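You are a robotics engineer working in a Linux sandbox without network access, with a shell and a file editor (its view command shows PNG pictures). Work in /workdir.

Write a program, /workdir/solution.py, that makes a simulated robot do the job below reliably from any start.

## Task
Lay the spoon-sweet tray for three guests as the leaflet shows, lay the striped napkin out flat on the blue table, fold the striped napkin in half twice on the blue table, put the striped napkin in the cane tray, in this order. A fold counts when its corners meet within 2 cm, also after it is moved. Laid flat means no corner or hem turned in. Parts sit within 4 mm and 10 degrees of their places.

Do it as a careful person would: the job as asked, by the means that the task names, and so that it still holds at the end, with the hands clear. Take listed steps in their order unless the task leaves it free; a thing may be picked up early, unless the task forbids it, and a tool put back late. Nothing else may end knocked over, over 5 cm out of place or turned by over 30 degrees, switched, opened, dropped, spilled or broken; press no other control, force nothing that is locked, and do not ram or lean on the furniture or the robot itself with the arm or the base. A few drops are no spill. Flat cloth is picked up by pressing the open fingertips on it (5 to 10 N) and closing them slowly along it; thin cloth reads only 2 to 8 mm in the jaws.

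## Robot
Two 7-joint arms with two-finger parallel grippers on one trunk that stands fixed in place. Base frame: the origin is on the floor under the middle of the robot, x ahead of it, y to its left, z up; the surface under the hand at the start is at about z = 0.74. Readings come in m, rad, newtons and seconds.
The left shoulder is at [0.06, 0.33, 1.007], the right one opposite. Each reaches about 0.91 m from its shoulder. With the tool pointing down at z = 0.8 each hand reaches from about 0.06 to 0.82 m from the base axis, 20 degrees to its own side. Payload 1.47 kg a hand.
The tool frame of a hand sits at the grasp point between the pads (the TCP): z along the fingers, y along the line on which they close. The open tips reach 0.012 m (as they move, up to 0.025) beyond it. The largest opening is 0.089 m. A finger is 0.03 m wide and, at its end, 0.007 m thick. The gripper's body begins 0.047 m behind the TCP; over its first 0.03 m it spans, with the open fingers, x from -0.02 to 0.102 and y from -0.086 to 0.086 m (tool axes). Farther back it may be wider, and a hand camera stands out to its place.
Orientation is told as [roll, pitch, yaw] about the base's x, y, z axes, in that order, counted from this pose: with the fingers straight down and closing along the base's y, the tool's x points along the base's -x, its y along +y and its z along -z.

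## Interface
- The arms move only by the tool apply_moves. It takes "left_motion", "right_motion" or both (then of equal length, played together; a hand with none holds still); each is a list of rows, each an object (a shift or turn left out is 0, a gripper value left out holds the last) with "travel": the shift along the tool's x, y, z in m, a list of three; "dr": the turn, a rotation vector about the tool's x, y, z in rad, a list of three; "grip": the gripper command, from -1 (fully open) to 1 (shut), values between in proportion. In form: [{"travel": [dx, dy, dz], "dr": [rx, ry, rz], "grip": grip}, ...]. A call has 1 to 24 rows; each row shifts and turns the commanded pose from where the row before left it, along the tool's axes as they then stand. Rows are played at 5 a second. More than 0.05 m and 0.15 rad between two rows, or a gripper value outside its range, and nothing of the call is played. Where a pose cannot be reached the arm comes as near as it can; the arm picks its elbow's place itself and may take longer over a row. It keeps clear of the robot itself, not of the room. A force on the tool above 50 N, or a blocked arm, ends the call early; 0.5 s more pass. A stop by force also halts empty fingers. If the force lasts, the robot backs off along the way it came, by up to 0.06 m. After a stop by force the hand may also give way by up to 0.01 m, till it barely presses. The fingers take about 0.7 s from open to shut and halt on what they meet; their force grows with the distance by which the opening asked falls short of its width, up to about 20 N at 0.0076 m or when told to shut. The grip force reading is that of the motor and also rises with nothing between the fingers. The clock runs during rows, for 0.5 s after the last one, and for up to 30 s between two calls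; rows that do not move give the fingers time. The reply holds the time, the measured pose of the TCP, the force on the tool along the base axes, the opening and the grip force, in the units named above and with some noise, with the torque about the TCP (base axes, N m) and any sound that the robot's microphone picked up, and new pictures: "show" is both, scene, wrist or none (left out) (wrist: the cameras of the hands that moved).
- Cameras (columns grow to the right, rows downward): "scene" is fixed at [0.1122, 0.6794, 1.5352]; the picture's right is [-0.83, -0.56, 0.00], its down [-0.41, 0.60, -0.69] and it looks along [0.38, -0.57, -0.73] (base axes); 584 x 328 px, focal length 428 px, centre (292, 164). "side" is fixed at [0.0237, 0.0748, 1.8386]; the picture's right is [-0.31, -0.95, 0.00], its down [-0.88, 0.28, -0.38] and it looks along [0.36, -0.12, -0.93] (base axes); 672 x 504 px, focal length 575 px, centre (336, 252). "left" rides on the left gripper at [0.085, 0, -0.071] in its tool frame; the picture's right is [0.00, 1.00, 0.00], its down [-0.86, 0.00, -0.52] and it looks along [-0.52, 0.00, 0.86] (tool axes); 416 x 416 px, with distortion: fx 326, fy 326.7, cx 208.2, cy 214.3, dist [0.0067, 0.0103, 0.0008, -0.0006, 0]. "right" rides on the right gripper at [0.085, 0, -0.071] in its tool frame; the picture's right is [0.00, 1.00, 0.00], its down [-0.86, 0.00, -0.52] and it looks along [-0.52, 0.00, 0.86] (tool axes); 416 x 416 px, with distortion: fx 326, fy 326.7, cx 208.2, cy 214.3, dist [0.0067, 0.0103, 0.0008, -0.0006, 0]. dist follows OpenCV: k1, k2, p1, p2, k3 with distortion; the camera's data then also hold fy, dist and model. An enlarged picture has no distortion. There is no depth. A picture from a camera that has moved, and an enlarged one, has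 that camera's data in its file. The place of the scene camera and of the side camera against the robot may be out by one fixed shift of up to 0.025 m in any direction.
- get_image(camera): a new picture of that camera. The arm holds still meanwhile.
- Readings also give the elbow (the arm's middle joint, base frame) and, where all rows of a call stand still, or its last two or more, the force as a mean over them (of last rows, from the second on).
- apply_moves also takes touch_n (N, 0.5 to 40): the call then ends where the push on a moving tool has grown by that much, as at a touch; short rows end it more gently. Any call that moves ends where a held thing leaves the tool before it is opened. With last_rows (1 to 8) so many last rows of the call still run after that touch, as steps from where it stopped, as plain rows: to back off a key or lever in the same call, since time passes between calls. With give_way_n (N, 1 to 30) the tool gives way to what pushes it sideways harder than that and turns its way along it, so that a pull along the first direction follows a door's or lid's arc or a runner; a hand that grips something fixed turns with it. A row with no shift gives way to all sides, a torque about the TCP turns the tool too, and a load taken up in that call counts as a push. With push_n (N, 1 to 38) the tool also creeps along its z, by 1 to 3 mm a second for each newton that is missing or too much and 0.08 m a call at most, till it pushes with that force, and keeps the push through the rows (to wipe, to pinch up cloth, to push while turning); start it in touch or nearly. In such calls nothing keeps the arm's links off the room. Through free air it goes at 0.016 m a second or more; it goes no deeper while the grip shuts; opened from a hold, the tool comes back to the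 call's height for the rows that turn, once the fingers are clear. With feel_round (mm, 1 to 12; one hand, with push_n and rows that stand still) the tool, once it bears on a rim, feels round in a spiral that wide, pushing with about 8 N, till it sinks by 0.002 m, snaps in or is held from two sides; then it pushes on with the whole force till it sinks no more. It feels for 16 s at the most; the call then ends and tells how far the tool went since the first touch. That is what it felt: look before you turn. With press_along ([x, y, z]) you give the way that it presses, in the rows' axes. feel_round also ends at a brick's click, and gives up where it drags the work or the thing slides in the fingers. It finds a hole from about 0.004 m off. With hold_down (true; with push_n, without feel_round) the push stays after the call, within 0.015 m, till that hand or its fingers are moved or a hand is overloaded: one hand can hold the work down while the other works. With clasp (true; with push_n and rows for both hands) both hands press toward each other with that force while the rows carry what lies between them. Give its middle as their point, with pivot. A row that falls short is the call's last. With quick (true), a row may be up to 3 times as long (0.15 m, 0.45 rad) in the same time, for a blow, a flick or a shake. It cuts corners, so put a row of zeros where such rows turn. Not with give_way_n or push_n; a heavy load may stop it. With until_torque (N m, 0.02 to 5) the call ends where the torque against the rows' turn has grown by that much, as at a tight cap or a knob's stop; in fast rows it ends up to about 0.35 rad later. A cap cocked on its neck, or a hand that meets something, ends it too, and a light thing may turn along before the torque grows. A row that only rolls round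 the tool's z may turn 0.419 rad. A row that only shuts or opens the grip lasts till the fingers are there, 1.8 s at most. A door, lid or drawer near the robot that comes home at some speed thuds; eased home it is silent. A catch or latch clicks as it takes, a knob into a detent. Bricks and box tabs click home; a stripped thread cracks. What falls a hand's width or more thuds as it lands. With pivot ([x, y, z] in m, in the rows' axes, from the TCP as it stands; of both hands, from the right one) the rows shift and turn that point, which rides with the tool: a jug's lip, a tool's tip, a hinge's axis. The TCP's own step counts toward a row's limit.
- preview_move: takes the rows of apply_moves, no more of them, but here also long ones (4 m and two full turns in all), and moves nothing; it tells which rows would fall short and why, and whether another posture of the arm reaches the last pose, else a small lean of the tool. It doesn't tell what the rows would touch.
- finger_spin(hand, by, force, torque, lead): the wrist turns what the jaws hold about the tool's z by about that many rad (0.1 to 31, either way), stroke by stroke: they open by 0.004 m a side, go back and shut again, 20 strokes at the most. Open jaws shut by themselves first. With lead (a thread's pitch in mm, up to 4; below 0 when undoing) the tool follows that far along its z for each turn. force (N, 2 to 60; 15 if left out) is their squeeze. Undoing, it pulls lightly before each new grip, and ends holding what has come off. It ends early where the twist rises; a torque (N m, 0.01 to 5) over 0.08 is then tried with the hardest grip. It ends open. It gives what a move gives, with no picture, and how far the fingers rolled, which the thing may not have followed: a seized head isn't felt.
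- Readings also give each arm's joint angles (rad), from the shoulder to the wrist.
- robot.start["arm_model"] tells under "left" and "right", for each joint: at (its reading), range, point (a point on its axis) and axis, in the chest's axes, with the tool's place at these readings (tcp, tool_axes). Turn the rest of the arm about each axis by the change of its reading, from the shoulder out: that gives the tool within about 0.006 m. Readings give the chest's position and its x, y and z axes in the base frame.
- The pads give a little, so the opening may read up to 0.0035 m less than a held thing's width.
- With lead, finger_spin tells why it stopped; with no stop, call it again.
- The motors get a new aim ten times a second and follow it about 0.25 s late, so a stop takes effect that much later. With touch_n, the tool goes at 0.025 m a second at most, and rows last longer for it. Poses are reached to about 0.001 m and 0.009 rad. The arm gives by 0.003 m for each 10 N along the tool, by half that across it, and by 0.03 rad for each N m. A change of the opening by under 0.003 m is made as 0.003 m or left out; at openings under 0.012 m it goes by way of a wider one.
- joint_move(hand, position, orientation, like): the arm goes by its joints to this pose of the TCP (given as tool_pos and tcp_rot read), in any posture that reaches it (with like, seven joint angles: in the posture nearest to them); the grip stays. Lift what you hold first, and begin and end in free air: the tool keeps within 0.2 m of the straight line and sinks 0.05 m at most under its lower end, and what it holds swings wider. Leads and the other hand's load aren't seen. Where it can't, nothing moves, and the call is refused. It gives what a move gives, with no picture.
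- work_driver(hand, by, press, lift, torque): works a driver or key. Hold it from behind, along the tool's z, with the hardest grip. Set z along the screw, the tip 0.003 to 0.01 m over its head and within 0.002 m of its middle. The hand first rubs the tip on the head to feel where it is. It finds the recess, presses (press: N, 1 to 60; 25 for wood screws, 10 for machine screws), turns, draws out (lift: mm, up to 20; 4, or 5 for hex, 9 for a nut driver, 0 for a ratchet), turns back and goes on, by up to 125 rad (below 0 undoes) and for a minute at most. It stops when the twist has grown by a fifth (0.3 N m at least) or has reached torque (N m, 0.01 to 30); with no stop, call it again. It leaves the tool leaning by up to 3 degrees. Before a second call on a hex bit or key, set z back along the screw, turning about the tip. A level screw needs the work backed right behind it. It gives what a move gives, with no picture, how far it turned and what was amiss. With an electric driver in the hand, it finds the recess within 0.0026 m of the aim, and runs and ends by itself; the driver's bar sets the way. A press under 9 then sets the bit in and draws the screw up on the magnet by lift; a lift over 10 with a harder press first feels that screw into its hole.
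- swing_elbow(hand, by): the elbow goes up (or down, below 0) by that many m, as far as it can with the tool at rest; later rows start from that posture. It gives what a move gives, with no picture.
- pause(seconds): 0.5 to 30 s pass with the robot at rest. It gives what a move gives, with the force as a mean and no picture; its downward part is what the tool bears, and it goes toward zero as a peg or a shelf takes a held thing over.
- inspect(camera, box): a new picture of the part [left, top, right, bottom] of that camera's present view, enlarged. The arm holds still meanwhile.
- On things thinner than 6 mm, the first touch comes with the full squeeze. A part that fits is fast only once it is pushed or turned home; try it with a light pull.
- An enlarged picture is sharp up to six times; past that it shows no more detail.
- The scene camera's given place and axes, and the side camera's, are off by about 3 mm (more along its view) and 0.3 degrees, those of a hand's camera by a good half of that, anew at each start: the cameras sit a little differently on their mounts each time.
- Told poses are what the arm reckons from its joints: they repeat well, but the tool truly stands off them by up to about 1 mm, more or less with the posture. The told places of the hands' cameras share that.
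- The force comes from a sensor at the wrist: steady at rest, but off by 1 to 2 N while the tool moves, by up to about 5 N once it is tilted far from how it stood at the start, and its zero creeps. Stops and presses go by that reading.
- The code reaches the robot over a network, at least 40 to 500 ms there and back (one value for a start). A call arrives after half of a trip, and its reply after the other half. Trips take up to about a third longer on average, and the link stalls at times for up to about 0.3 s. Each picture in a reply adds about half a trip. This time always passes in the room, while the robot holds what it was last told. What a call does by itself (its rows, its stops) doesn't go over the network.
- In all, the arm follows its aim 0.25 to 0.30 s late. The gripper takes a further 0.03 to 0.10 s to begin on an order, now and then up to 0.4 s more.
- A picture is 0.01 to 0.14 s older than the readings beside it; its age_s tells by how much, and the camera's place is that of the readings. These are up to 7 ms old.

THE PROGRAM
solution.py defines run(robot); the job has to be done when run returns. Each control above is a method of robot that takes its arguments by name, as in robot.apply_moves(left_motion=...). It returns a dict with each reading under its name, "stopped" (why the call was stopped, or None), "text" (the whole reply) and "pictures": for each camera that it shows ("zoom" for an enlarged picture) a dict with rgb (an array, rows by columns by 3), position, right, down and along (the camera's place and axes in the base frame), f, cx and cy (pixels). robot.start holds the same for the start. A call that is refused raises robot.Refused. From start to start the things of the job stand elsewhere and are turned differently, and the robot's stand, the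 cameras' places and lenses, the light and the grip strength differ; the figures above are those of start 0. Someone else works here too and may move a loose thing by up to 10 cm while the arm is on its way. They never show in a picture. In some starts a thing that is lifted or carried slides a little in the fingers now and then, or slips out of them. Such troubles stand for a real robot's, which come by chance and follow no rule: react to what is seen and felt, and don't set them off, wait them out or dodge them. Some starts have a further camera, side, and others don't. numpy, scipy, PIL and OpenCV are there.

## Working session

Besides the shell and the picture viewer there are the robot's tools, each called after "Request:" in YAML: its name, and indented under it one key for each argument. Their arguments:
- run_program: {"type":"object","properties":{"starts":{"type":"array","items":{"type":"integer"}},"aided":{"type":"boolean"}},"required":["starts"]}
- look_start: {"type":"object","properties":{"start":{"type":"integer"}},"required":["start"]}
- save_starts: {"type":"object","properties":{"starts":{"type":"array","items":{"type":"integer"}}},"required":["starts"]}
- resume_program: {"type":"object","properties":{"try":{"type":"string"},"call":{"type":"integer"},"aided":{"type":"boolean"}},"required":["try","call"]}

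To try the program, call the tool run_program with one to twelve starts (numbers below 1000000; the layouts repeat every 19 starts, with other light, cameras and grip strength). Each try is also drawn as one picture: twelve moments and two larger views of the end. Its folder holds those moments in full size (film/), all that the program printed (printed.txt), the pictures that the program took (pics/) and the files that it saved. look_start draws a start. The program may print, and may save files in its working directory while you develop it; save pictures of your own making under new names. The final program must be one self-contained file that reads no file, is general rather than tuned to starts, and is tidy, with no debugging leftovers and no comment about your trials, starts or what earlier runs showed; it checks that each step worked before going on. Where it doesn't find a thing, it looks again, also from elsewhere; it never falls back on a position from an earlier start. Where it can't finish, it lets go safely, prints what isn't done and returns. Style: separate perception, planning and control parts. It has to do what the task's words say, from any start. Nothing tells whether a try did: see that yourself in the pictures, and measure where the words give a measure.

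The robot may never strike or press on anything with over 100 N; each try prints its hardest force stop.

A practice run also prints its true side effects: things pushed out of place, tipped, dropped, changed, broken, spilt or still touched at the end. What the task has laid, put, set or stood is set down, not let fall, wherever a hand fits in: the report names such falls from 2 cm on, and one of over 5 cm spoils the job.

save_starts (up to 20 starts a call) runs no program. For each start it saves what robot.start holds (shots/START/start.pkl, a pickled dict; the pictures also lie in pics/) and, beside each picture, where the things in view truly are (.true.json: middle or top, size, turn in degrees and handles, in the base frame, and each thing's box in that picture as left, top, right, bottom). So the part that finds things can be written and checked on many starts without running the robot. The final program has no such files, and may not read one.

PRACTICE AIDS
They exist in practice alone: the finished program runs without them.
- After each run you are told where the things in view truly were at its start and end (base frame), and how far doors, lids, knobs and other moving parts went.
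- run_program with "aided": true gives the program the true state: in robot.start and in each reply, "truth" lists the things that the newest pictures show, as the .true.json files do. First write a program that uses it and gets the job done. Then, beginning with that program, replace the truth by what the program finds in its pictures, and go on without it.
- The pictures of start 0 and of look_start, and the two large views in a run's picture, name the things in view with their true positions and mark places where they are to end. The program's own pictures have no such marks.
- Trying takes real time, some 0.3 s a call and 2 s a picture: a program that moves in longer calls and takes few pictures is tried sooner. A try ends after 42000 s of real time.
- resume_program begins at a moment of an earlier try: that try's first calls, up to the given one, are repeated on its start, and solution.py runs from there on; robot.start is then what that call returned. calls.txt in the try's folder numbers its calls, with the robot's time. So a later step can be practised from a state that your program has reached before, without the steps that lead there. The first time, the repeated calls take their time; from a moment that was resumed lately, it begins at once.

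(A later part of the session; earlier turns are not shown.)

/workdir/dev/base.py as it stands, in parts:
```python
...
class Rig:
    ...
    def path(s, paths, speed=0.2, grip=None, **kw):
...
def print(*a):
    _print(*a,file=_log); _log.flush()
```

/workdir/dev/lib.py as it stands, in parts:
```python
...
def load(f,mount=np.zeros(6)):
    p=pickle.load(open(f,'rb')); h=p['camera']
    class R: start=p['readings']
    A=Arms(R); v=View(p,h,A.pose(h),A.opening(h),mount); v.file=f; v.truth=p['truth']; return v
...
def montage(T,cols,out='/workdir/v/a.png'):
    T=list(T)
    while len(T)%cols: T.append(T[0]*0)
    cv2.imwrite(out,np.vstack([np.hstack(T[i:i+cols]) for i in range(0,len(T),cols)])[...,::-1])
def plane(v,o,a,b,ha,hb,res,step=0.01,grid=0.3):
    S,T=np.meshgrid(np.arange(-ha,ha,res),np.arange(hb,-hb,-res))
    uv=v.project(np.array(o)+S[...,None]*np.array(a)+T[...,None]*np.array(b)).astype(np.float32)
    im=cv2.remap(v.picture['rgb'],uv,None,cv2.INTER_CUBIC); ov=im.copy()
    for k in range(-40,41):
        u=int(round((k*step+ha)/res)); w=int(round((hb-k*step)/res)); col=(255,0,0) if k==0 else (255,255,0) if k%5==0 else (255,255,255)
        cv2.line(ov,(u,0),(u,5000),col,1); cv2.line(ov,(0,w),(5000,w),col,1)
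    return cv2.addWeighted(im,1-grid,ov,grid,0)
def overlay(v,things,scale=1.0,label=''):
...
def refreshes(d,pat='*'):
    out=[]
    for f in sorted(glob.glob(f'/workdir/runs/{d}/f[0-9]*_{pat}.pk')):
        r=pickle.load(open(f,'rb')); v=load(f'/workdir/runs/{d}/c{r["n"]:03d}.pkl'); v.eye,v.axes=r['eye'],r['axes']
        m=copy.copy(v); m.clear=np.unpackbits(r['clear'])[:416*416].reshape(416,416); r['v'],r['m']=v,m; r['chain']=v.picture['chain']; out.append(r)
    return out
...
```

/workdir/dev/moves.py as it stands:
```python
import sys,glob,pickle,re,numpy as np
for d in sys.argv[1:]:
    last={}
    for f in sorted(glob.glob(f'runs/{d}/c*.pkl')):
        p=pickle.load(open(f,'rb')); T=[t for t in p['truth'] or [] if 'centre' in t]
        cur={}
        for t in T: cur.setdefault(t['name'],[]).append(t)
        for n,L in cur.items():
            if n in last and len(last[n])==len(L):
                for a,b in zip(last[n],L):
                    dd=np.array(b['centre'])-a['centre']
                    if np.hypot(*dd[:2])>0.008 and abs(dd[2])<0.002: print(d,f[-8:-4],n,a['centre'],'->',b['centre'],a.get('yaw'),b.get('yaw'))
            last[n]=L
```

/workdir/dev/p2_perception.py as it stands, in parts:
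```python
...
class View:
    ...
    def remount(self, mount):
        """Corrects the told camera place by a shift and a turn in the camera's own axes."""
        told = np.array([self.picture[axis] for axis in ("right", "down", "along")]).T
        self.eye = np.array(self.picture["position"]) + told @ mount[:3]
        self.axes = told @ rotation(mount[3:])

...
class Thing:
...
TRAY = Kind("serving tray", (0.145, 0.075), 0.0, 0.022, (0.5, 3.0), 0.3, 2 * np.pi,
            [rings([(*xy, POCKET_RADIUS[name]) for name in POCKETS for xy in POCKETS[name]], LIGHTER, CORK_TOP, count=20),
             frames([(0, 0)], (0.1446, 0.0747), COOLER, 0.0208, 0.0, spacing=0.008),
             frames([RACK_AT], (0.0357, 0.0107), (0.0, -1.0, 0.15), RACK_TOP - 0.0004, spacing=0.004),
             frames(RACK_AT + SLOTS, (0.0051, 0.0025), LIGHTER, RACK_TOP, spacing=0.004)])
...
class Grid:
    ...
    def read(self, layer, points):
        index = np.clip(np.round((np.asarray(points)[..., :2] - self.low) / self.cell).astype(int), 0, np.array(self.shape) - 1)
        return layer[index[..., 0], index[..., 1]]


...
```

Request:
run_program:
  starts: [126,130,131,132,133,134,135,137,138,139,140,147]
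  aided: true

```text
start 126: the program ran to its end; ended at 344 s after 238 calls; force stops 0; side effects: none; picture: runs/014_start126/film.png
truly, at the start (base frame, m): serving tray middle [0.576, 0.188, 0.761], turned -91.0 degrees; guest glass middle [0.485, 0.5, 0.778], turned 63.0 degrees; sweet dish middle [0.655, 0.618, 0.756], turned 164.0 degrees; sweet fork middle [0.331, 0.151, 0.8], turned -97.0 degrees; guest glass middle [0.347, 0.513, 0.778], turned -124.0 degrees; sweet dish middle [0.445, 0.378, 0.756], turned -93.0 degrees; sweet fork middle [0.328, 0.127, 0.8], turned -97.0 degrees; guest glass middle [0.449, 0.246, 0.778], turned 61.0 degrees; sweet dish middle [0.355, 0.366, 0.756], turned 163.0 degrees; sweet fork middle [0.33, 0.103, 0.8], turned -97.0 degrees; fig sweet jar middle [0.441, 0.144, 0.774], turned -108.0 degrees; striped napkin middle [0.508, -0.041, 0.756], its own corners [[0.399, 0.0, 0.741], [0.44, -0.036, 0.741], [0.592, -0.049, 0.741], [0.527, 0.047, 0.769]], 33% lying open; blue table top [0.655, 0.1, 0.74], turned 90.0 degrees; cane tray top [0.416, -0.315, 0.745], turned 100.0 degrees; fork block middle [0.331, 0.127, 0.757], turned -97.0 degrees; cane tray middle [0.416, -0.315, 0.751], turned -80.0 degrees
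truly, at the end (base frame, m): serving tray middle [0.576, 0.188, 0.761], turned -91.0 degrees; guest glass middle [0.613, 0.228, 0.786], turned -19.0 degrees; sweet dish middle [0.545, 0.295, 0.764], turned 88.0 degrees; sweet fork middle [0.537, 0.066, 0.808], turned -92.0 degrees; guest glass middle [0.614, 0.293, 0.786], turned 140.0 degrees; sweet dish middle [0.541, 0.164, 0.764], turned -149.0 degrees; sweet fork middle [0.537, 0.089, 0.808], turned -91.0 degrees; guest glass middle [0.61, 0.162, 0.786], turned 25.0 degrees; sweet dish middle [0.543, 0.23, 0.764], turned 106.0 degrees; sweet fork middle [0.542, 0.113, 0.808], turned -91.0 degrees; fig sweet jar middle [0.609, 0.087, 0.782], turned -104.0 degrees; striped napkin middle [0.508, -0.041, 0.756], its own corners [[0.399, 0.0, 0.741], [0.44, -0.036, 0.741], [0.592, -0.049, 0.741], [0.527, 0.047, 0.769]], 33% lying open; blue table top [0.655, 0.1, 0.74], turned 90.0 degrees; cane tray top [0.416, -0.315, 0.745], turned 100.0 degrees

start 130: the program ran to its end; ended at 556 s after 444 calls; force stops 0; side effects: ss fork0 is still touched; picture: runs/014_start130/film.png
truly, at the start (base frame, m): serving tray middle [0.589, 0.185, 0.761], turned -93.0 degrees; guest glass middle [0.452, 0.305, 0.778], turned 138.0 degrees; sweet dish middle [0.389, 0.423, 0.756], turned 8.0 degrees; sweet fork middle [0.329, 0.05, 0.8], turned -51.0 degrees; guest glass middle [0.692, 0.42, 0.778], turned 90.0 degrees; sweet dish middle [0.332, 0.333, 0.756], turned -60.0 degrees; sweet fork middle [0.344, 0.031, 0.8], turned -51.0 degrees; guest glass middle [0.484, 0.424, 0.778], turned -129.0 degrees; sweet dish middle [0.37, 0.182, 0.756], turned -125.0 degrees; sweet fork middle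 [0.364, 0.016, 0.8], turned -51.0 degrees; fig sweet jar middle [0.46, 0.071, 0.774], turned 23.0 degrees; striped napkin middle [0.529, -0.149, 0.756], its own corners [[0.44, -0.086, 0.741], [0.468, -0.131, 0.741], [0.629, -0.192, 0.741], [0.577, -0.061, 0.741]], 31% lying open; blue table top [0.655, 0.05, 0.74], turned 90.0 degrees; cane tray top [0.509, -0.385, 0.745], turned 120.0 degrees; fork block middle [0.346, 0.033, 0.757], turned -51.0 degrees; cane tray middle [0.509, -0.385, 0.751], turned -60.0 degrees
truly, at the end (base frame, m): serving tray middle [0.589, 0.185, 0.761], turned -93.0 degrees; guest glass middle [0.624, 0.159, 0.786], turned 96.0 degrees; sweet dish middle [0.561, 0.292, 0.764], turned -60.0 degrees; sweet fork middle [0.546, 0.072, 0.839], turned -94.0 degrees; guest glass middle [0.628, 0.224, 0.786], turned 17.0 degrees; sweet dish middle [0.558, 0.227, 0.764], turned -113.0 degrees; sweet fork middle [0.545, 0.09, 0.808], turned -93.0 degrees; guest glass middle [0.63, 0.289, 0.786], turned 156.0 degrees; sweet dish middle [0.555, 0.162, 0.764], turned -153.0 degrees; sweet fork middle [0.546, 0.112, 0.808], turned -93.0 degrees; fig sweet jar middle [0.62, 0.083, 0.782], turned 35.0 degrees; striped napkin middle [0.529, -0.149, 0.756], its own corners [[0.44, -0.086, 0.741], [0.468, -0.131, 0.741], [0.629, -0.192, 0.741], [0.577, -0.061, 0.741]], 31% lying open; blue table top [0.655, 0.05, 0.74], turned 90.0 degrees; cane tray top [0.509, -0.385, 0.745], turned 120.0 degrees; fork block middle [0.346, 0.033, 0.757], turned -51.0 degrees; leaflet middle [0.846, 0.157, 0.873], turned -97.0 degrees
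Not done: a fork does not go into its place

start 131: the program ran to its end; ended at 446 s after 313 calls; force stops 0; side effects: ss fork2 is still touched; picture: runs/014_start131/film.png
truly, at the start (base frame, m): serving tray middle [0.507, 0.156, 0.761], turned -95.0 degrees; guest glass middle [0.638, 0.519, 0.778], turned -131.0 degrees; sweet dish middle [0.284, 0.322, 0.756], turned -142.0 degrees; sweet fork middle [0.256, 0.06, 0.8], turned -107.0 degrees; guest glass middle [0.552, 0.442, 0.778], turned 3.0 degrees; sweet dish middle [0.427, 0.437, 0.756], turned -121.0 degrees; sweet fork middle [0.249, 0.037, 0.8], turned -107.0 degrees; guest glass middle [0.383, 0.543, 0.778], turned 5.0 degrees; sweet dish middle [0.269, 0.227, 0.756], turned 175.0 degrees; sweet fork middle [0.247, 0.013, 0.8], turned -107.0 degrees; fig sweet jar middle [0.368, 0.13, 0.774], turned 1.0 degrees; striped napkin middle [0.403, -0.171, 0.755], its own corners [[0.322, -0.084, 0.741], [0.347, -0.138, 0.741], [0.49, -0.233, 0.741], [0.5, -0.122, 0.741]], 31% lying open; blue table top [0.555, 0.0, 0.74], turned 90.0 degrees; cane tray top [0.396, -0.445, 0.745], turned 76.0 degrees; fork block middle [0.251, 0.036, 0.757], turned -107.0 degrees; leaflet middle [0.745, 0.095, 0.873], turned -90.0 degrees
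truly, at the end (base frame, m): serving tray middle [0.507, 0.156, 0.761], turned -95.0 degrees; guest glass middle [0.546, 0.192, 0.786], turned 145.0 degrees; sweet dish middle [0.477, 0.199, 0.764], turned -174.0 degrees; sweet fork middle [0.256, 0.06, 0.8], turned -107.0 degrees; guest glass middle [0.54, 0.127, 0.786], turned -60.0 degrees; sweet dish middle [0.482, 0.263, 0.764], turned 170.0 degrees; sweet fork middle [0.249, 0.037, 0.8], turned -107.0 degrees; guest glass middle [0.551, 0.259, 0.786], turned -95.0 degrees; sweet dish middle [0.472, 0.135, 0.764], turned 149.0 degrees; sweet fork middle [0.461, 0.089, 0.84], turned -105.0 degrees; fig sweet jar middle [0.534, 0.053, 0.782], turned 6.0 degrees; striped napkin middle [0.403, -0.171, 0.755], its own corners [[0.322, -0.084, 0.741], [0.347, -0.138, 0.741], [0.49, -0.233, 0.741], [0.5, -0.122, 0.741]], 31% lying open; blue table top [0.555, 0.0, 0.74], turned 90.0 degrees; cane tray top [0.396, -0.445, 0.745], turned 76.0 degrees; fork block middle [0.251, 0.036, 0.757], turned -107.0 degrees; leaflet middle [0.745, 0.095, 0.873], turned -90.0 degrees
Not done: a fork does not go into its place

start 132: the program ran to its end; ended at 465 s after 304 calls; force stops 0; side effects: none; picture: runs/014_start132/film.png
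truly, at the start (base frame, m): serving tray middle [0.61, 0.044, 0.761], turned -83.0 degrees; guest glass middle [0.68, 0.445, 0.778], turned -64.0 degrees; sweet dish middle [0.379, 0.39, 0.756], turned -71.0 degrees; sweet fork middle [0.32, 0.073, 0.8], turned -84.0 degrees; guest glass middle [0.56, 0.486, 0.778], turned 107.0 degrees; sweet dish middle [0.408, 0.141, 0.756], turned -152.0 degrees; sweet fork middle [0.323, 0.049, 0.8], turned -84.0 degrees; guest glass middle [0.659, 0.363, 0.778], turned 64.0 degrees; sweet dish middle [0.45, 0.236, 0.756], turned -89.0 degrees; sweet fork middle [0.33, 0.026, 0.8], turned -84.0 degrees; fig sweet jar middle [0.553, 0.373, 0.774], turned 169.0 degrees; striped napkin middle [0.572, -0.213, 0.755], its own corners [[0.482, -0.139, 0.743], [0.51, -0.182, 0.741], [0.656, -0.252, 0.741], [0.622, -0.133, 0.741]], 30% lying open; blue table top [0.655, -0.05, 0.74], turned 90.0 degrees; cane tray top [0.582, -0.518, 0.745], turned 118.0 degrees; fork block middle [0.325, 0.049, 0.757], turned -84.0 degrees
truly, at the end (base frame, m): serving tray middle [0.651, 0.12, 0.761], turned -83.0 degrees; guest glass middle [0.684, 0.164, 0.786], turned -122.0 degrees; sweet dish middle [0.607, 0.22, 0.764], turned -124.0 degrees; sweet fork middle [0.626, -0.008, 0.808], turned -83.0 degrees; guest glass middle [0.676, 0.227, 0.786], turned 39.0 degrees; sweet dish middle [0.614, 0.155, 0.764], turned -165.0 degrees; sweet fork middle [0.628, 0.018, 0.808], turned -83.0 degrees; guest glass middle [0.69, 0.099, 0.786], turned 41.0 degrees; sweet dish middle [0.621, 0.09, 0.764], turned -117.0 degrees; sweet fork middle [0.625, 0.042, 0.808], turned -83.0 degrees; fig sweet jar middle [0.697, 0.024, 0.782], turned -139.0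 degrees; striped napkin middle [0.572, -0.213, 0.755], its own corners [[0.482, -0.139, 0.743], [0.51, -0.182, 0.741], [0.656, -0.252, 0.741], [0.622, -0.133, 0.741]], 30% lying open; blue table top [0.655, -0.05, 0.74], turned 90.0 degrees; cane tray top [0.582, -0.518, 0.745], turned 118.0 degrees

start 133: the program ran to its end; ended at 542 s after 381 calls; force stops 0; side effects: none; picture: runs/014_start133/film.png
truly, at the start (base frame, m): serving tray middle [0.536, 0.117, 0.761], turned -98.0 degrees; guest glass middle [0.41, 0.405, 0.778], turned 129.0 degrees; sweet dish middle [0.271, 0.227, 0.756], turned 111.0 degrees; sweet fork middle [0.344, 0.09, 0.8], turned -78.0 degrees; guest glass middle [0.54, 0.428, 0.778], turned 31.0 degrees; sweet dish middle [0.361, 0.3, 0.756], turned -75.0 degrees; sweet fork middle [0.349, 0.066, 0.8], turned -78.0 degrees; guest glass middle [0.496, 0.326, 0.778], turned 56.0 degrees; sweet dish middle [0.449, -0.097, 0.756], turned -111.0 degrees; sweet fork middle [0.359, 0.044, 0.8], turned -78.0 degrees; fig sweet jar middle [0.374, 0.199, 0.774], turned 131.0 degrees; striped napkin middle [0.468, -0.205, 0.755], its own corners [[0.357, -0.154, 0.741], [0.399, -0.19, 0.741], [0.548, -0.212, 0.741], [0.526, -0.111, 0.742]], 32% lying open; blue table top [0.605, -0.05, 0.74], turned 90.0 degrees; cane tray top [0.466, -0.45, 0.745], turned 128.0 degrees; fork block middle [0.352, 0.067, 0.757], turned -78.0 degrees; cane tray middle [0.466, -0.45, 0.751], turned -52.0 degrees
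truly, at the end (base frame, m): serving tray middle [0.536, 0.117, 0.761], turned -98.0 degrees; guest glass middle [0.587, 0.217, 0.786], turned 51.0 degrees; sweet dish middle [0.517, 0.224, 0.764], turned -2.0 degrees; sweet fork middle [0.485, 0.0, 0.808], turned -98.0 degrees; guest glass middle [0.578, 0.152, 0.786], turned -47.0 degrees; sweet dish middle [0.507, 0.163, 0.764], turned -103.0 degrees; sweet fork middle [0.488, 0.024, 0.808], turned -98.0 degrees; guest glass middle [0.569, 0.088, 0.786], turned 2.0 degrees; sweet dish middle [0.499, 0.098, 0.764], turned -120.0 degrees; sweet fork middle [0.492, 0.048, 0.808], turned -97.0 degrees; fig sweet jar middle [0.559, 0.012, 0.782], turned 123.0 degrees; striped napkin middle [0.468, -0.205, 0.755], its own corners [[0.357, -0.154, 0.741], [0.399, -0.19, 0.741], [0.548, -0.212, 0.741], [0.526, -0.111, 0.742]], 32% lying open; blue table top [0.605, -0.05, 0.74], turned 90.0 degrees; cane tray top [0.466, -0.45, 0.745], turned 128.0 degrees; cane tray middle [0.466, -0.45, 0.751], turned -52.0 degrees

start 134: the program ran to its end; ended at 447 s after 274 calls; force stops 0; side effects: none; picture: runs/014_start134/film.png
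truly, at the start (base frame, m): serving tray middle [0.639, 0.168, 0.761], turned -98.0 degrees; guest glass middle [0.553, 0.379, 0.778], turned 1.0 degrees; sweet dish middle [0.465, 0.143, 0.756], turned -66.0 degrees; sweet fork middle [0.371, 0.148, 0.8], turned -94.0 degrees; guest glass middle [0.655, 0.409, 0.778], turned 173.0 degrees; sweet dish middle [0.732, 0.514, 0.756], turned -83.0 degrees; sweet fork middle [0.369, 0.124, 0.8], turned -94.0 degrees; guest glass middle [0.408, 0.442, 0.778], turned 123.0 degrees; sweet dish middle [0.44, 0.342, 0.756], turned 71.0 degrees; sweet fork middle [0.373, 0.099, 0.8], turned -94.0 degrees; fig sweet jar middle [0.42, -0.049, 0.774], turned -66.0 degrees; striped napkin middle [0.553, -0.135, 0.755], its own corners [[0.462, -0.07, 0.741], [0.481, -0.1, 0.741], [0.651, -0.175, 0.741], [0.624, -0.059, 0.741]], 31% lying open; blue table top [0.705, 0.05, 0.74], turned 90.0 degrees; cane tray top [0.606, -0.383, 0.745], turned 85.0 degrees; fork block middle [0.372, 0.123, 0.757], turned -94.0 degrees; cane tray middle [0.606, -0.383, 0.751], turned -95.0 degrees
truly, at the end (base frame, m): serving tray middle [0.639, 0.168, 0.761], turned -98.0 degrees; guest glass middle [0.671, 0.137, 0.786], turned -57.0 degrees; sweet dish middle [0.601, 0.147, 0.764], turned -99.0 degrees; sweet fork middle [0.586, 0.051, 0.808], turned -98.0 degrees; guest glass middle [0.68, 0.201, 0.786], turned 95.0 degrees; sweet dish middle [0.619, 0.277, 0.764], turned 44.0 degrees; sweet fork middle [0.589, 0.076, 0.808], turned -98.0 degrees; guest glass middle [0.69, 0.267, 0.786], turned 155.0 degrees; sweet dish middle [0.611, 0.211, 0.764], turned 13.0 degrees; sweet fork middle [0.592, 0.099, 0.808], turned -98.0 degrees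; fig sweet jar middle [0.66, 0.063, 0.782], turned -44.0 degrees; striped napkin middle [0.553, -0.135, 0.755], its own corners [[0.462, -0.07, 0.741], [0.481, -0.1, 0.741], [0.651, -0.175, 0.741], [0.624, -0.059, 0.741]], 31% lying open; blue table top [0.705, 0.05, 0.74], turned 90.0 degrees; cane tray top [0.606, -0.383, 0.745], turned 85.0 degrees

start 135: the program ran to its end; ended at 477 s after 359 calls; force stops 0; side effects: ss fork0 is still touched; picture: runs/014_start135/film.png
truly, at the start (base frame, m): serving tray middle [0.552, 0.145, 0.761], turned -79.0 degrees; guest glass middle [0.343, 0.307, 0.778], turned -174.0 degrees; sweet dish middle [0.424, 0.538, 0.756], turned 131.0 degrees; sweet fork middle [0.377, 0.152, 0.8], turned -87.0 degrees; guest glass middle [0.507, 0.425, 0.778], turned -89.0 degrees; sweet dish middle [0.394, -0.043, 0.756], turned 73.0 degrees; sweet fork middle [0.378, 0.128, 0.8], turned -87.0 degrees; guest glass middle [0.56, 0.351, 0.778], turned -61.0 degrees; sweet dish middle [0.36, 0.407, 0.756], turned 65.0 degrees; sweet fork middle [0.385, 0.105, 0.8], turned -87.0 degrees; fig sweet jar middle [0.669, 0.389, 0.774], turned -111.0 degrees; striped napkin middle [0.59, -0.135, 0.754], its own corners [[0.525, -0.038, 0.741], [0.532, -0.092, 0.741], [0.675, -0.209, 0.741], [0.687, -0.086, 0.742]], 31% lying open; blue table top [0.655, 0.05, 0.74], turned 90.0 degrees; cane tray top [0.504, -0.424, 0.745], turned 107.0 degrees; fork block middle [0.381, 0.129, 0.757], turned -87.0 degrees; leaflet middle [0.832, 0.27, 0.873], turned -86.0 degrees
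truly, at the end (base frame, m): serving tray middle [0.552, 0.145, 0.761], turned -79.0 degrees; guest glass middle [0.581, 0.19, 0.786], turned 142.0 degrees; sweet dish middle [0.5, 0.244, 0.764], turned 63.0 degrees; sweet fork middle [0.537, 0.025, 0.838], turned -79.0 degrees; guest glass middle [0.569, 0.256, 0.786], turned -148.0 degrees; sweet dish middle [0.525, 0.114, 0.764], turned 84.0 degrees; sweet fork middle [0.531, 0.043, 0.808], turned -80.0 degrees; guest glass middle [0.591, 0.127, 0.786], turned -100.0 degrees; sweet dish middle [0.511, 0.18, 0.764], turned 10.0 degrees; sweet fork middle [0.528, 0.065, 0.808], turned -79.0 degrees; fig sweet jar middle [0.607, 0.055, 0.782], turned -140.0 degrees; striped napkin middle [0.59, -0.135, 0.754], its own corners [[0.525, -0.038, 0.741], [0.532, -0.092, 0.741], [0.675, -0.209, 0.741], [0.687, -0.086, 0.742]], 31% lying open; blue table top [0.655, 0.05, 0.74], turned 90.0 degrees; cane tray top [0.504, -0.424, 0.745], turned 107.0 degrees; fork block middle [0.381, 0.129, 0.757], turned -87.0 degrees; leaflet middle [0.832, 0.27, 0.873], turned -86.0 degrees
Not done: a fork does not go into its place

start 137: the program ran to its end; ended at 259 s after 194 calls; force stops 0; side effects: ss jar is still touched; picture: runs/014_start137/film.png
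truly, at the start (base frame, m): serving tray middle [0.659, 0.161, 0.761], turned -85.0 degrees; guest glass middle [0.589, 0.51, 0.778], turned -46.0 degrees; sweet dish middle [0.456, 0.215, 0.756], turned 45.0 degrees; sweet fork middle [0.368, 0.094, 0.8], turned -90.0 degrees; guest glass middle [0.738, 0.478, 0.778], turned 169.0 degrees; sweet dish middle [0.434, -0.114, 0.756], turned -166.0 degrees; sweet fork middle [0.368, 0.07, 0.8], turned -90.0 degrees; guest glass middle [0.579, 0.387, 0.778], turned 10.0 degrees; sweet dish middle [0.524, 0.105, 0.756], turned -177.0 degrees; sweet fork middle [0.374, 0.046, 0.8], turned -90.0 degrees; fig sweet jar middle [0.443, 0.466, 0.774], turned 85.0 degrees; striped napkin middle [0.571, -0.184, 0.756], its own corners [[0.468, -0.134, 0.742], [0.498, -0.182, 0.741], [0.658, -0.188, 0.741], [0.639, -0.1, 0.741]], 30% lying open; blue table top [0.705, 0.0, 0.74], turned 90.0 degrees; cane tray top [0.579, -0.453, 0.745], turned 126.0 degrees; fork block middle [0.371, 0.07, 0.757], turned -90.0 degrees; leaflet middle [0.879, 0.136, 0.873], turned -88.0 degrees
truly, at the end (base frame, m): serving tray middle [0.655, 0.164, 0.761], turned -85.0 degrees; guest glass middle [0.589, 0.51, 0.778], turned -46.0 degrees; sweet dish middle [0.456, 0.215, 0.756], turned 45.0 degrees; sweet fork middle [0.368, 0.094, 0.8], turned -90.0 degrees; sweet dish middle [0.434, -0.114, 0.756], turned -166.0 degrees; sweet fork middle [0.368, 0.07, 0.8], turned -90.0 degrees; guest glass middle [0.579, 0.387, 0.778], turned 10.0 degrees; sweet dish middle [0.524, 0.105, 0.756], turned -177.0 degrees; sweet fork middle [0.374, 0.046, 0.8], turned -90.0 degrees; fig sweet jar middle [0.698, 0.068, 0.824], turned 111.0 degrees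; striped napkin middle [0.571, -0.184, 0.756], its own corners [[0.468, -0.134, 0.742], [0.498, -0.182, 0.741], [0.658, -0.188, 0.741], [0.639, -0.1, 0.741]], 30% lying open; blue table top [0.705, 0.0, 0.74], turned 90.0 degrees; cane tray top [0.579, -0.453, 0.745], turned 126.0 degrees; leaflet middle [0.879, 0.136, 0.873], turned -88.0 degrees; fork block middle [0.371, 0.07, 0.757], turned -90.0 degrees
Not done: a jar does not go into its place

start 138: the program ran to its end; ended at 561 s after 435 calls; force stops 0; side effects: none; picture: runs/014_start138/film.png
truly, at the start (base frame, m): serving tray middle [0.5, 0.161, 0.761], turned -88.0 degrees; guest glass middle [0.548, 0.362, 0.778], turned 13.0 degrees; sweet dish middle [0.247, 0.571, 0.756], turned -149.0 degrees; sweet fork middle [0.229, 0.097, 0.8], turned -84.0 degrees; guest glass middle [0.446, 0.391, 0.778], turned -71.0 degrees; sweet dish middle [0.266, 0.238, 0.756], turned 27.0 degrees; sweet fork middle [0.232, 0.073, 0.8], turned -84.0 degrees; guest glass middle [0.665, 0.523, 0.778], turned -148.0 degrees; sweet dish middle [0.356, 0.393, 0.756], turned -42.0 degrees; sweet fork middle [0.239, 0.05, 0.8], turned -84.0 degrees; fig sweet jar middle [0.368, 0.093, 0.774], turned 10.0 degrees; striped napkin middle [0.443, -0.072, 0.755], its own corners [[0.349, -0.006, 0.741], [0.369, -0.031, 0.741], [0.537, -0.113, 0.741], [0.535, -0.006, 0.741]], 31% lying open; blue table top [0.555, 0.05, 0.74], turned 90.0 degrees; cane tray top [0.367, -0.377, 0.745], turned 111.0 degrees; fork block middle [0.234, 0.073, 0.757], turned -84.0 degrees
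truly, at the end (base frame, m): serving tray middle [0.5, 0.161, 0.761], turned -88.0 degrees; guest glass middle [0.536, 0.138, 0.786], turned -35.0 degrees; sweet dish middle [0.461, 0.265, 0.764], turned 108.0 degrees; sweet fork middle [0.468, 0.037, 0.808], turned -88.0 degrees; guest glass middle [0.534, 0.202, 0.786], turned -139.0 degrees; sweet dish middle [0.468, 0.135, 0.764], turned 8.0 degrees; sweet fork middle [0.471, 0.063, 0.808], turned -88.0 degrees; guest glass middle [0.532, 0.268, 0.786], turned 134.0 degrees; sweet dish middle [0.464, 0.199, 0.764], turned -100.0 degrees; sweet fork middle [0.465, 0.085, 0.808], turned -88.0 degrees; fig sweet jar middle [0.537, 0.061, 0.782], turned 16.0 degrees; striped napkin middle [0.443, -0.072, 0.755], its own corners [[0.349, -0.006, 0.741], [0.369, -0.031, 0.741], [0.537, -0.113, 0.741], [0.535, -0.006, 0.741]], 31% lying open; blue table top [0.555, 0.05, 0.74], turned 90.0 degrees; cane tray top [0.367, -0.377, 0.745], turned 111.0 degrees; cane tray middle [0.367, -0.377, 0.751], turned -69.0 degrees

start 139: the program ran to its end; ended at 660 s after 337 calls; force stops 0; side effects: none; picture: runs/014_start139/film.png
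truly, at the start (base frame, m): serving tray middle [0.587, 0.133, 0.761], turned 97.0 degrees; guest glass middle [0.51, 0.386, 0.778], turned 24.0 degrees; sweet dish middle [0.587, 0.474, 0.756], turned -128.0 degrees; sweet fork middle [0.392, 0.166, 0.8], turned -74.0 degrees; guest glass middle [0.688, 0.409, 0.778], turned 110.0 degrees; sweet dish middle [0.481, 0.522, 0.756], turned 177.0 degrees; sweet fork middle [0.398, 0.143, 0.8], turned -74.0 degrees; guest glass middle [0.674, 0.534, 0.778], turned 107.0 degrees; sweet dish middle [0.405, 0.371, 0.756], turned 119.0 degrees; sweet fork middle [0.41, 0.121, 0.8], turned -74.0 degrees; fig sweet jar middle [0.358, -0.063, 0.774], turned -71.0 degrees; striped napkin middle [0.524, -0.186, 0.754], its own corners [[0.444, -0.099, 0.741], [0.47, -0.148, 0.741], [0.616, -0.259, 0.741], [0.63, -0.158, 0.741]], 31% lying open; blue table top [0.705, 0.0, 0.74], turned 90.0 degrees; cane tray top [0.61, -0.466, 0.745], turned 111.0 degrees; fork block middle [0.401, 0.143, 0.757], turned -74.0 degrees; cane tray middle [0.61, -0.466, 0.751], turned -69.0 degrees
truly, at the end (base frame, m): serving tray middle [0.587, 0.133, 0.761], turned 97.0 degrees; guest glass middle [0.51, 0.386, 0.778], turned 24.0 degrees; sweet dish middle [0.587, 0.474, 0.756], turned -128.0 degrees; sweet fork middle [0.392, 0.166, 0.8], turned -74.0 degrees; guest glass middle [0.688, 0.409, 0.778], turned 110.0 degrees; sweet dish middle [0.481, 0.522, 0.756], turned 177.0 degrees; sweet fork middle [0.398, 0.143, 0.8], turned -74.0 degrees; guest glass middle [0.674, 0.534, 0.778], turned 107.0 degrees; sweet dish middle [0.405, 0.371, 0.756], turned 119.0 degrees; sweet fork middle [0.41, 0.121, 0.8], turned -74.0 degrees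; fig sweet jar middle [0.358, -0.063, 0.774], turned -71.0 degrees; striped napkin middle [0.524, -0.186, 0.754], its own corners [[0.444, -0.099, 0.741], [0.47, -0.148, 0.741], [0.616, -0.259, 0.741], [0.63, -0.158, 0.741]], 31% lying open; blue table top [0.705, 0.0, 0.74], turned 90.0 degrees; cane tray top [0.61, -0.466, 0.745], turned 111.0 degrees
Not done: a jar is not in its pocket: it is not to be seen

start 140: the program ran to its end; ended at 378 s after 247 calls; force stops 0; side effects: ss dish0 is still touched; picture: runs/014_start140/film.png
truly, at the start (base frame, m): serving tray middle [0.59, 0.126, 0.761], turned -176.0 degrees; guest glass middle [0.709, 0.383, 0.778], turned 109.0 degrees; sweet dish middle [0.377, 0.187, 0.756], turned -134.0 degrees; sweet fork middle [0.383, 0.074, 0.8], turned -92.0 degrees; guest glass middle [0.629, 0.423, 0.778], turned 74.0 degrees; sweet dish middle [0.421, 0.289, 0.756], turned -155.0 degrees; sweet fork middle [0.382, 0.05, 0.8], turned -92.0 degrees; guest glass middle [0.513, 0.368, 0.778], turned 163.0 degrees; sweet dish middle [0.415, 0.507, 0.756], turned -98.0 degrees; sweet fork middle [0.387, 0.026, 0.8], turned -92.0 degrees; fig sweet jar middle [0.395, -0.078, 0.774], turned 94.0 degrees; striped napkin middle [0.574, -0.196, 0.755], its own corners [[0.484, -0.122, 0.743], [0.498, -0.165, 0.741], [0.663, -0.242, 0.741], [0.672, -0.146, 0.741]], 31% lying open; blue table top [0.705, 0.0, 0.74], turned 90.0 degrees; cane tray top [0.516, -0.434, 0.745], turned 68.0 degrees; cane tray middle [0.516, -0.434, 0.751], turned -112.0 degrees; fork block middle [0.385, 0.05, 0.757], turned -92.0 degrees
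truly, at the end (base frame, m): serving tray middle [0.59, 0.126, 0.761], turned -176.0 degrees; guest glass middle [0.633, 0.093, 0.786], turned 85.0 degrees; sweet dish middle [0.561, 0.154, 0.776], turned -143.0 degrees; sweet fork middle [0.383, 0.074, 0.8], turned -92.0 degrees; guest glass middle [0.698, 0.099, 0.786], turned 43.0 degrees; sweet dish middle [0.421, 0.289, 0.756], turned -155.0 degrees; sweet fork middle [0.382, 0.05, 0.8], turned -92.0 degrees; guest glass middle [0.569, 0.09, 0.786], turned 126.0 degrees; sweet dish middle [0.415, 0.507, 0.756], turned -98.0 degrees; fig sweet jar middle [0.494, 0.083, 0.782], turned 113.0 degrees; striped napkin middle [0.574, -0.196, 0.755], its own corners [[0.484, -0.122, 0.743], [0.498, -0.165, 0.741], [0.663, -0.242, 0.741], [0.672, -0.146, 0.741]], 31% lying open; blue table top [0.705, 0.0, 0.74], turned 90.0 degrees; cane tray top [0.516, -0.434, 0.745], turned 68.0 degrees; fork block middle [0.385, 0.05, 0.757], turned -92.0 degrees; leaflet middle [0.907, 0.163, 0.873], turned -89.0 degrees
Not done: a dish does not go into its place

start 147: the program ran to its end; ended at 476 s after 276 calls; force stops 0; side effects: none; picture: runs/014_start147/film.png
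truly, at the start (base frame, m): serving tray middle [0.49, 0.22, 0.761], turned -82.0 degrees; guest glass middle [0.333, 0.264, 0.778], turned 159.0 degrees; sweet dish middle [0.371, 0.656, 0.756], turned -76.0 degrees; sweet fork middle [0.226, 0.169, 0.8], turned -67.0 degrees; guest glass middle [0.384, 0.422, 0.778], turned -19.0 degrees; sweet dish middle [0.293, 0.362, 0.756], turned 50.0 degrees; sweet fork middle [0.235, 0.147, 0.8], turned -67.0 degrees; guest glass middle [0.479, 0.513, 0.778], turned -142.0 degrees; sweet dish middle [0.255, 0.276, 0.756], turned -90.0 degrees; sweet fork middle [0.25, 0.127, 0.8], turned -67.0 degrees; fig sweet jar middle [0.352, 0.046, 0.774], turned 79.0 degrees; striped napkin middle [0.408, -0.039, 0.755], its own corners [[0.292, -0.006, 0.747], [0.336, -0.038, 0.741], [0.518, -0.048, 0.741], [0.461, 0.059, 0.741]], 33% lying open; blue table top [0.555, 0.1, 0.74], turned 90.0 degrees; cane tray top [0.318, -0.269, 0.745], turned 84.0 degrees; cane tray middle [0.318, -0.269, 0.751], turned -96.0 degrees; fork block middle [0.238, 0.148, 0.757], turned -67.0 degrees
truly, at the end (base frame, m): serving tray middle [0.49, 0.22, 0.761], turned -82.0 degrees; guest glass middle [0.529, 0.201, 0.786], turned 138.0 degrees; sweet dish middle [0.442, 0.318, 0.764], turned -163.0 degrees; sweet fork middle [0.471, 0.094, 0.808], turned -82.0 degrees; guest glass middle [0.521, 0.265, 0.786], turned -87.0 degrees; sweet dish middle [0.46, 0.189, 0.764], turned -82.0 degrees; sweet fork middle [0.469, 0.118, 0.808], turned -82.0 degrees; guest glass middle [0.512, 0.329, 0.786], turned 141.0 degrees; sweet dish middle [0.45, 0.255, 0.764], turned -102.0 degrees; sweet fork middle [0.465, 0.14, 0.808], turned -82.0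 degrees; fig sweet jar middle [0.54, 0.125, 0.782], turned 102.0 degrees; striped napkin middle [0.408, -0.039, 0.755], its own corners [[0.292, -0.006, 0.747], [0.336, -0.038, 0.741], [0.518, -0.048, 0.741], [0.461, 0.059, 0.741]], 33% lying open; blue table top [0.555, 0.1, 0.74], turned 90.0 degrees; cane tray top [0.318, -0.269, 0.745], turned 84.0 degrees
```

```bash
cd /workdir; for s in 126 130 131 132 133 134 135 137 138 139 140 147; do echo "== $s"; grep -h "DOWN\|SETBACK" runs/014_start$s/log.txt | awk '/^DOWN/{printf "%s%s:%s%.1f ", ($3==0?substr($2,1,1):""), $3, ($4=="touch"?"":$4), $5*1000; next} {printf "[%s] ", $0}'; echo; done; python3 dev/moves.py runs/014_start* | cut -c1-200
```

```text
== 126
j0:8.0 g0:8.4 g0:8.0 g0:7.8 d0:8.2 d0:8.1 d0:7.8 f0:15.9 f0:16.0 f0:16.1 
== 130
j0:7.7 g0:15.2 1:7.4 g0:15.5 1:8.0 g0:15.0 1:14.9 2:15.1 3:14.7 4:15.4 5:14.9 6:7.6 d0:7.7 d0:7.3 d0:7.5 f0:41.7 1:15.6 f0:41.6 1:41.6 2:41.7 3:41.7 4:41.6 5:41.6 6:41.6 7:41.5 8:41.5 9:15.5 f0:41.4 1:41.4 2:41.3 3:41.3 4:41.2 5:41.2 6:41.3 7:41.3 8:41.1 9:41.1 10:41.1 11:41.1 12:41.1 13:41.1 14:40.8 
== 131
j0:8.2 g0:15.5 1:15.4 2:15.8 3:8.1 g0:7.8 g0:15.8 1:15.8 2:8.1 d0:8.4 d0:7.8 d0:7.8 f0:41.6 1:41.4 2:41.3 3:41.2 4:41.2 5:41.2 6:41.2 7:41.2 8:41.2 9:41.1 10:41.2 11:41.3 12:41.3 13:39.4 14:39.4 
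== 132
j0:7.9 g0:8.1 g0:15.6 1:8.0 g0:15.7 1:8.1 d0:8.1 d0:7.9 d0:7.7 f0:41.6 1:41.7 2:15.7 f0:41.7 1:15.7 f0:41.3 1:15.6 
== 133
j0:8.1 g0:15.5 1:15.6 2:15.3 3:15.4 4:7.9 g0:15.4 1:15.7 2:15.7 3:15.7 4:7.6 g0:15.6 1:15.8 2:15.8 3:15.8 4:8.0 d0:8.1 [SETBACK the jaws missed it] d0:8.2 d0:16.4 1:16.4 2:16.0 3:16.3 4:16.0 5:16.3 6:8.1 f0:16.1 f0:42.1 1:16.2 f0:41.6 1:16.0 
== 134
j0:7.8 g0:7.8 g0:8.2 g0:8.0 d0:8.1 d0:8.3 d0:8.2 [SETBACK it does not sit in it] d0:7.9 f0:15.9 f0:42.1 1:16.3 f0:16.0 
== 135
j0:7.9 g0:15.9 1:8.0 g0:15.8 1:7.9 g0:7.8 d0:8.0 d0:7.8 d0:8.1 f0:41.7 1:41.8 2:41.8 3:41.9 4:41.7 5:41.9 6:41.7 7:41.9 8:15.6 f0:41.9 1:15.9 f0:42.1 1:42.1 2:42.0 3:42.2 4:41.8 5:42.0 6:42.0 7:41.8 8:42.0 9:42.0 10:41.9 11:41.9 12:41.9 13:41.8 14:42.0 
== 137
j0:15.2 1:15.3 2:20.3 3:14.8 4:20.8 5:14.7 6:20.8 7:19.6 8:18.5 9:19.8 10:19.6 11:20.9 12:21.0 13:20.9 14:20.9 15:21.0 16:20.5 
== 138
j0:14.2 1:14.6 2:14.3 3:7.9 [SETBACK the jaws missed it] g0:15.7 1:15.8 2:15.7 3:15.8 4:15.4 5:7.8 g0:8.0 g0:16.0 1:15.8 2:8.0 d0:15.9 1:16.0 2:16.1 3:8.1 d0:7.9 d0:8.2 f0:16.1 f0:41.8 1:15.8 f0:42.1 1:42.2 2:42.1 3:42.1 4:42.0 5:42.0 6:41.9 7:41.9 8:41.8 9:42.0 10:41.8 11:15.9 
== 139
[SETBACK it is not to be seen] [SETBACK it is not to be seen] [SETBACK it is not to be seen] [SETBACK it is not to be seen] [SETBACK it is not to be seen] [SETBACK it is not to be seen] 
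== 140
j0:8.3 g0:8.4 g0:7.9 g0:8.3 d0:16.0 1:15.9 2:16.2 3:16.2 4:16.2 5:16.1 6:16.0 7:15.9 8:15.7 9:16.0 10:15.8 11:15.8 12:15.8 13:15.9 14:15.9 15:15.6 16:15.6 
== 147
j0:7.7 g0:7.6 g0:14.9 1:15.2 2:14.8 3:14.9 4:7.5 g0:7.8 d0:7.8 d0:7.9 d0:7.7 f0:15.6 f0:41.9 1:15.8 f0:15.8 
```

```bash
cd /workdir; for s in 126 130 131 132 133 134 135 137 138 140 147; do echo $s $(grep -h "^mount" runs/014_start$s/log.txt); done; grep -h "^survey" runs/014_start139/log.txt | head -1 | sed 's/np.float64//g; s/array//g'; grep -n "PLAN\|DOWN\|refresh\|pic" runs/014_start140/log.txt | sed -n '/PLAN dish/,$p' | head -20 | cut -c1-200;  grep -n "PLAN\|DOWN\|refresh\|pic " runs/014_start137/log.txt | sed -n '/PLAN jar/,$p' | head -30 | cut -c1-200
```

```text
126 mount left [ 1.4727 0.3669 0.7572 0.2379 1.3954 -0.1914] 0.9752
130 mount left [ 0.2959 1.7688 -3.1133 -2.1237 -2.6734 -0.8833] 0.9807
131 mount left [-0.0288 -0.8018 2.379 -3.3517 -0.1371 0.7742] 0.9694 mount right [-1.2025 -0.1308 -0.2735 -1.9315 -1.4152 6.6513] 0.9819
132 mount left [-1.3441 -0.9492 -4.3827 -3.1888 1.1857 0.935 ] 0.9899
133 mount left [ 0.1502 -0.7248 0.7036 -2.0124 -4.4962 -2.0029] 0.9707 mount right [-0.3682 0.8727 -2.198 -1.2723 -2.1489 0.2349] 0.9639
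134 mount left [ 1.5417 -0.5467 -2.5286 -1.0294 -1.6564 -2.0505] 0.962
135 mount left [-1.29 0.368 1.798 0.3752 0.7704 0.7887] 0.9821
137 mount left [ 0.4162 -1.2943 -1.6379 -1.6847 -3.2377 -1.7457] 0.9725
138 mount left [ 2.1046 2.169 -1.1296 -0.6057 -0.1315 -0.5487] 0.9765 mount right [ 0.0945 -0.095 -0.795 -2.6384 0.4184 0.1685] 0.9936
140 mount left [-1.5396 -1.5714 2.6839 -2.0874 0.2443 1.2071] 0.9876
147 mount left [-0.9685 0.0175 -1.546 0.09 1.9529 0.0655] 0.963 mount right [ 1.0942 -0.2688 0.1108 -0.6188 0.4745 -0.2576] 0.9666
survey [('serving tray', ([0.5884, 0.1334]), (1.7), (0.94)), ('cane tray', ([ 0.6096, -0.4669]), (0.37), (0.93)), ('leaflet', ([0.8922, 0.0919]), (-0.35), (0.87)), ('fork block', ([0.4025, 0.1437]), (1.84), (0.58)), ('dish', ([0.4826, 0.5229]), (0.0), (0.93)), ('dish', ([0.5884, 0.4748]), (0.0), (0.93)), ('dish', ([0.4082, 0.3719]), (0.0), (0.92)), ('glass', ([0.6754, 0.5341]), (0.0), (0.46)), ('glass', ([0.6891, 0.4093]), (0.0), (0.44)), ('glass', ([0.5116, 0.3867]), (0.0), (0.44))]
177:PLAN dish Transfer(hand='left', tilt=0.0, pick=P(0.3764 0.1852 h0.0395 y2.71 l-0.00,0.00), place=P(0.5633 0.1578 h0.0475 y8.80 l-0.00,0.00), cost=np.float64(1.8323437918851786))
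178:  #142 t257/478 travel<hover_over<pick L P(0.3763 0.1849 h0.1355 y2.71 l0.00,0.00) F[0.2,0.2,-0.3] w0.0726 g0
179:  #143 pic left look<hover_over<pick
180:   refresh dish [0.3778 0.1865] [0.0014 0.0013] 0.0 1.0
181:  #144 t258/480 pick<seat_part<persist L P(0.3776 0.1868 h0.0591 y2.70 l-0.00,0.01) F[0.2,-0.2,-0.3] w0.0726 g0
182:  #145 t260/481 pick<seat_part<persist L P(0.3778 0.1864 h0.0396 y2.70 l0.00,-0.00) F[0.1,0.2,-0.2] w0.0726 g0
183:  #146 t262/485 set_opening<pick<seat_part L P(0.3780 0.1861 h0.0398 y2.70 l0.00,-0.00) F[-0.2,0.0,0.5] w0.0562 g25
185:  #148 pic left look<put<seat_part
187:  #150 pic left look<aim<put
188:   refresh serving tray [0.5946 0.122 ] [ 0.004  -0.0035] 0.1024 0.5581
192:DOWN dish 0 touch 0.016 [0.8349 0.2157]
199:DOWN dish 1 touch 0.0159 [-1.4573 -0.6122]
203:DOWN dish 2 touch 0.0162 [2.1353 0.0161]
206:  #165 pic left look<aim<put
207:   refresh serving tray [0.5951 0.1216] [ 0.0005 -0.0005] 0.0078 0.5909
212:DOWN dish 3 touch 0.0162 [-0.0052 -2.0871]
220:DOWN dish 4 touch 0.0162 [0.1814 1.4202]
224:DOWN dish 5 touch 0.0161 [ 1.442  -1.5249]
232:DOWN dish 6 touch 0.016 [-1.5958  1.7837]
240:DOWN dish 7 touch 0.0159 [-3.6052 -0.8871]
52:PLAN jar Transfer(hand='left', tilt=-0.2, pick=P(0.4430 0.4664 h0.0545 y2.27 l0.13,-0.15), place=P(0.7041 0.0665 h0.0625 y9.00 l0.18,-0.08), cost=np.float64(2.166649258274701))
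54:  #52 pic left look<calibrate<hover_over
55:   refresh serving tray [0.6593 0.1649] [0.0005 0.0023] -0.0006 1.0
57:  #54 pic left look<calibrate<hover_over
58:   refresh serving tray [0.66   0.1648] [ 0.0007 -0.0001] 0.0013 0.9714
60:  #56 pic left look<calibrate<hover_over
61:   refresh serving tray [0.6582 0.1637] [-0.0018 -0.0011] -0.0025 0.9788
63:  #58 pic left look<calibrate<hover_over
64:   refresh serving tray [0.6598 0.1631] [ 0.0016 -0.0006] -0.0001 0.9506
66:  #60 pic left look<calibrate<hover_over
67:   refresh serving tray [0.6601 0.1624] [ 0.0003 -0.0007] 0.0008 0.9855
70:  #62 pic left look<hover_over<pick
71:   refresh jar [0.4431 0.4671] [0.0001 0.0007] 0.0 1.0
76:  #67 pic left look<put<seat_part
78:  #69 pic left look<aim<put
79:   refresh serving tray [0.6583 0.1634] [-0.0014 -0.0004] 0.0011 0.7222
86:DOWN jar 0 touch 0.0152 [0.0533 0.7105]
90:DOWN jar 1 touch 0.0153 [ 0.9021 -1.7606]
98:DOWN jar 2 touch 0.0203 [-0.016   3.3538]
101:  #88 pic left look<aim<put
102:   refresh serving tray [0.6571 0.1656] [-0.0012  0.0022] 0.0031 0.6909
104:  #90 pic left look<aim<put
105:   refresh serving tray [0.6571 0.1655] [-0.     -0.0001] -0.0001 0.7358
112:DOWN jar 3 touch 0.0148 [ 2.4095 -0.542 ]
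120:DOWN jar 4 touch 0.0208 [-1.5921  0.4346]
123:  #106 pic left look<aim<put
124:   refresh serving tray [0.6564 0.1656] [-0.0007  0.    ] -0.0027 0.6786
128:DOWN jar 5 touch 0.0147 [2.2408 0.9002]
136:DOWN jar 6 touch 0.0208 [-1.76   -1.5517]
139:  #119 pic left look<aim<put
```

```bash
cd /workdir; cat > /tmp/a.py <<'E'
import sys; sys.path.insert(0,'dev')
from lib import *
T=[]
def show(d,n):
    for r in refreshes(d):
        if r['n']==n and r['kind']=='serving tray':
            t=Thing(TRAY,*r['after']); T.append(overlay(r['m'],[t],1.0,d[-3:])); return
    T.append(overlay(load(f'runs/{d}/c{n:03d}.pkl'),[],1.0,d[-3:]))
show('014_start140',150); show('014_start137',67); show('014_start137',69)
import re
for s in (130,131,135):
    L=[int(m) for m in re.findall(r'#(\d+) pic \w+ look<aim<put',open(f'runs/014_start{s}/log.txt').read())]
    show(f'014_start{s}',L[-1])
montage(T,3)
E
OMP_NUM_THREADS=1 python3 /tmp/a.py
```

```text
(no output)
```

View /workdir/v/a.png

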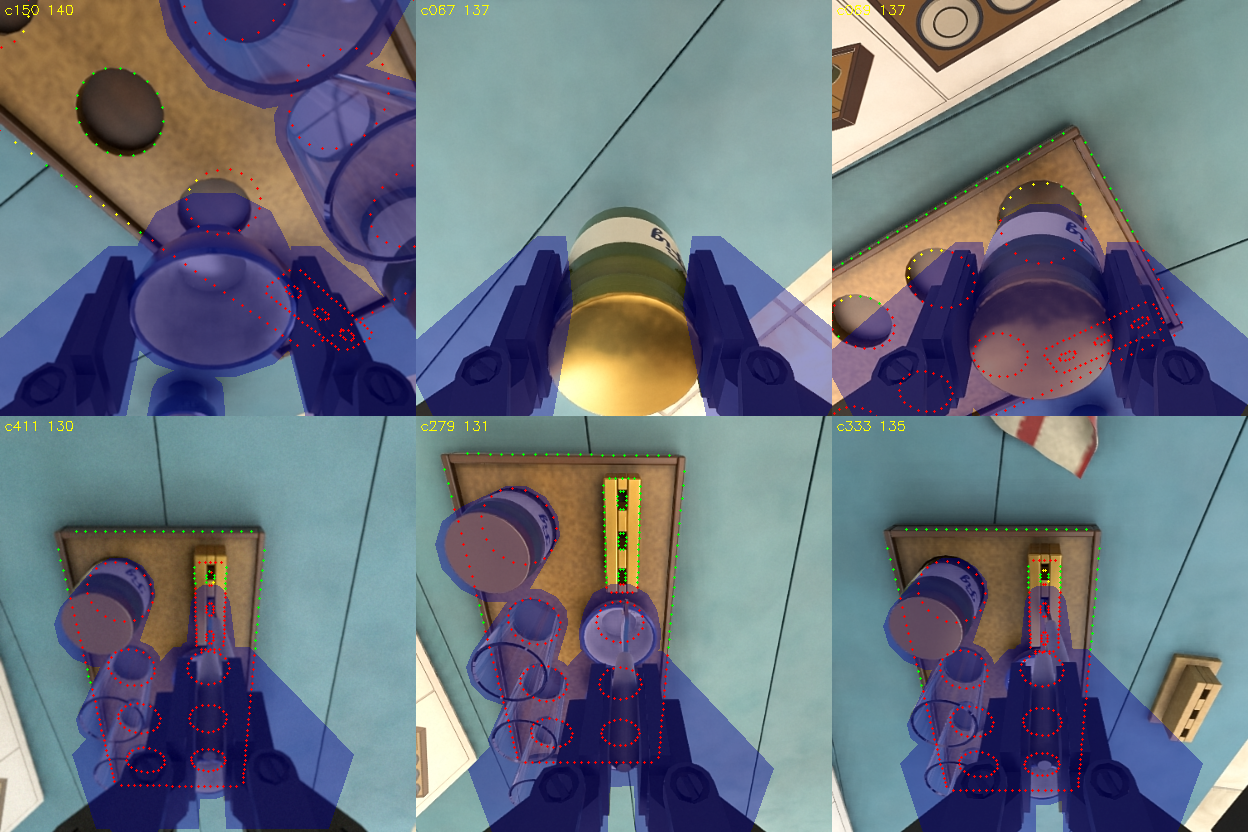

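```bash
cd /workdir; cat > /tmp/a.py <<'E'
import sys; sys.path.insert(0,'dev')
from lib import *
import re
T=[]
for s in (130,131,135,126,138):
    txt=open(f'runs/014_start{s}/log.txt').read()
    L=[int(m) for m in re.findall(r'#(\d+) pic \w+ look<put<stand_fork',txt)]
    m={h:np.array(x.split(),float)/1000 for h,x in re.findall(r'mount (\w+) \[(.*?)\]',txt)}
    for n in L:
        v=load(f'runs/014_start{s}/c{n:03d}.pkl'); v.remount(m[v.hand])
        # plane x_tool=0
        im=plane(v,v.tool.p+v.tool.R[:,2]*0.05,v.tool.R[:,1],-v.tool.R[:,2],0.012,0.06,0.00015,step=0.005,grid=0.25)
        cv2.putText(im,f'{s} {n}',(4,14),0,0.45,(255,255,0),1); T.append(im)
montage(T,len(T)); print(len(T))
E
OMP_NUM_THREADS=1 python3 /tmp/a.py; python3 -c "
import cv2; a=cv2.imread('/workdir/v/a.png'); print(a.shape); cv2.imwrite('/workdir/v/a.png',cv2.resize(a,None,fx=0.7,fy=0.7,interpolation=cv2.INTER_AREA))"
```

```text
13
(800, 2093, 3)
```

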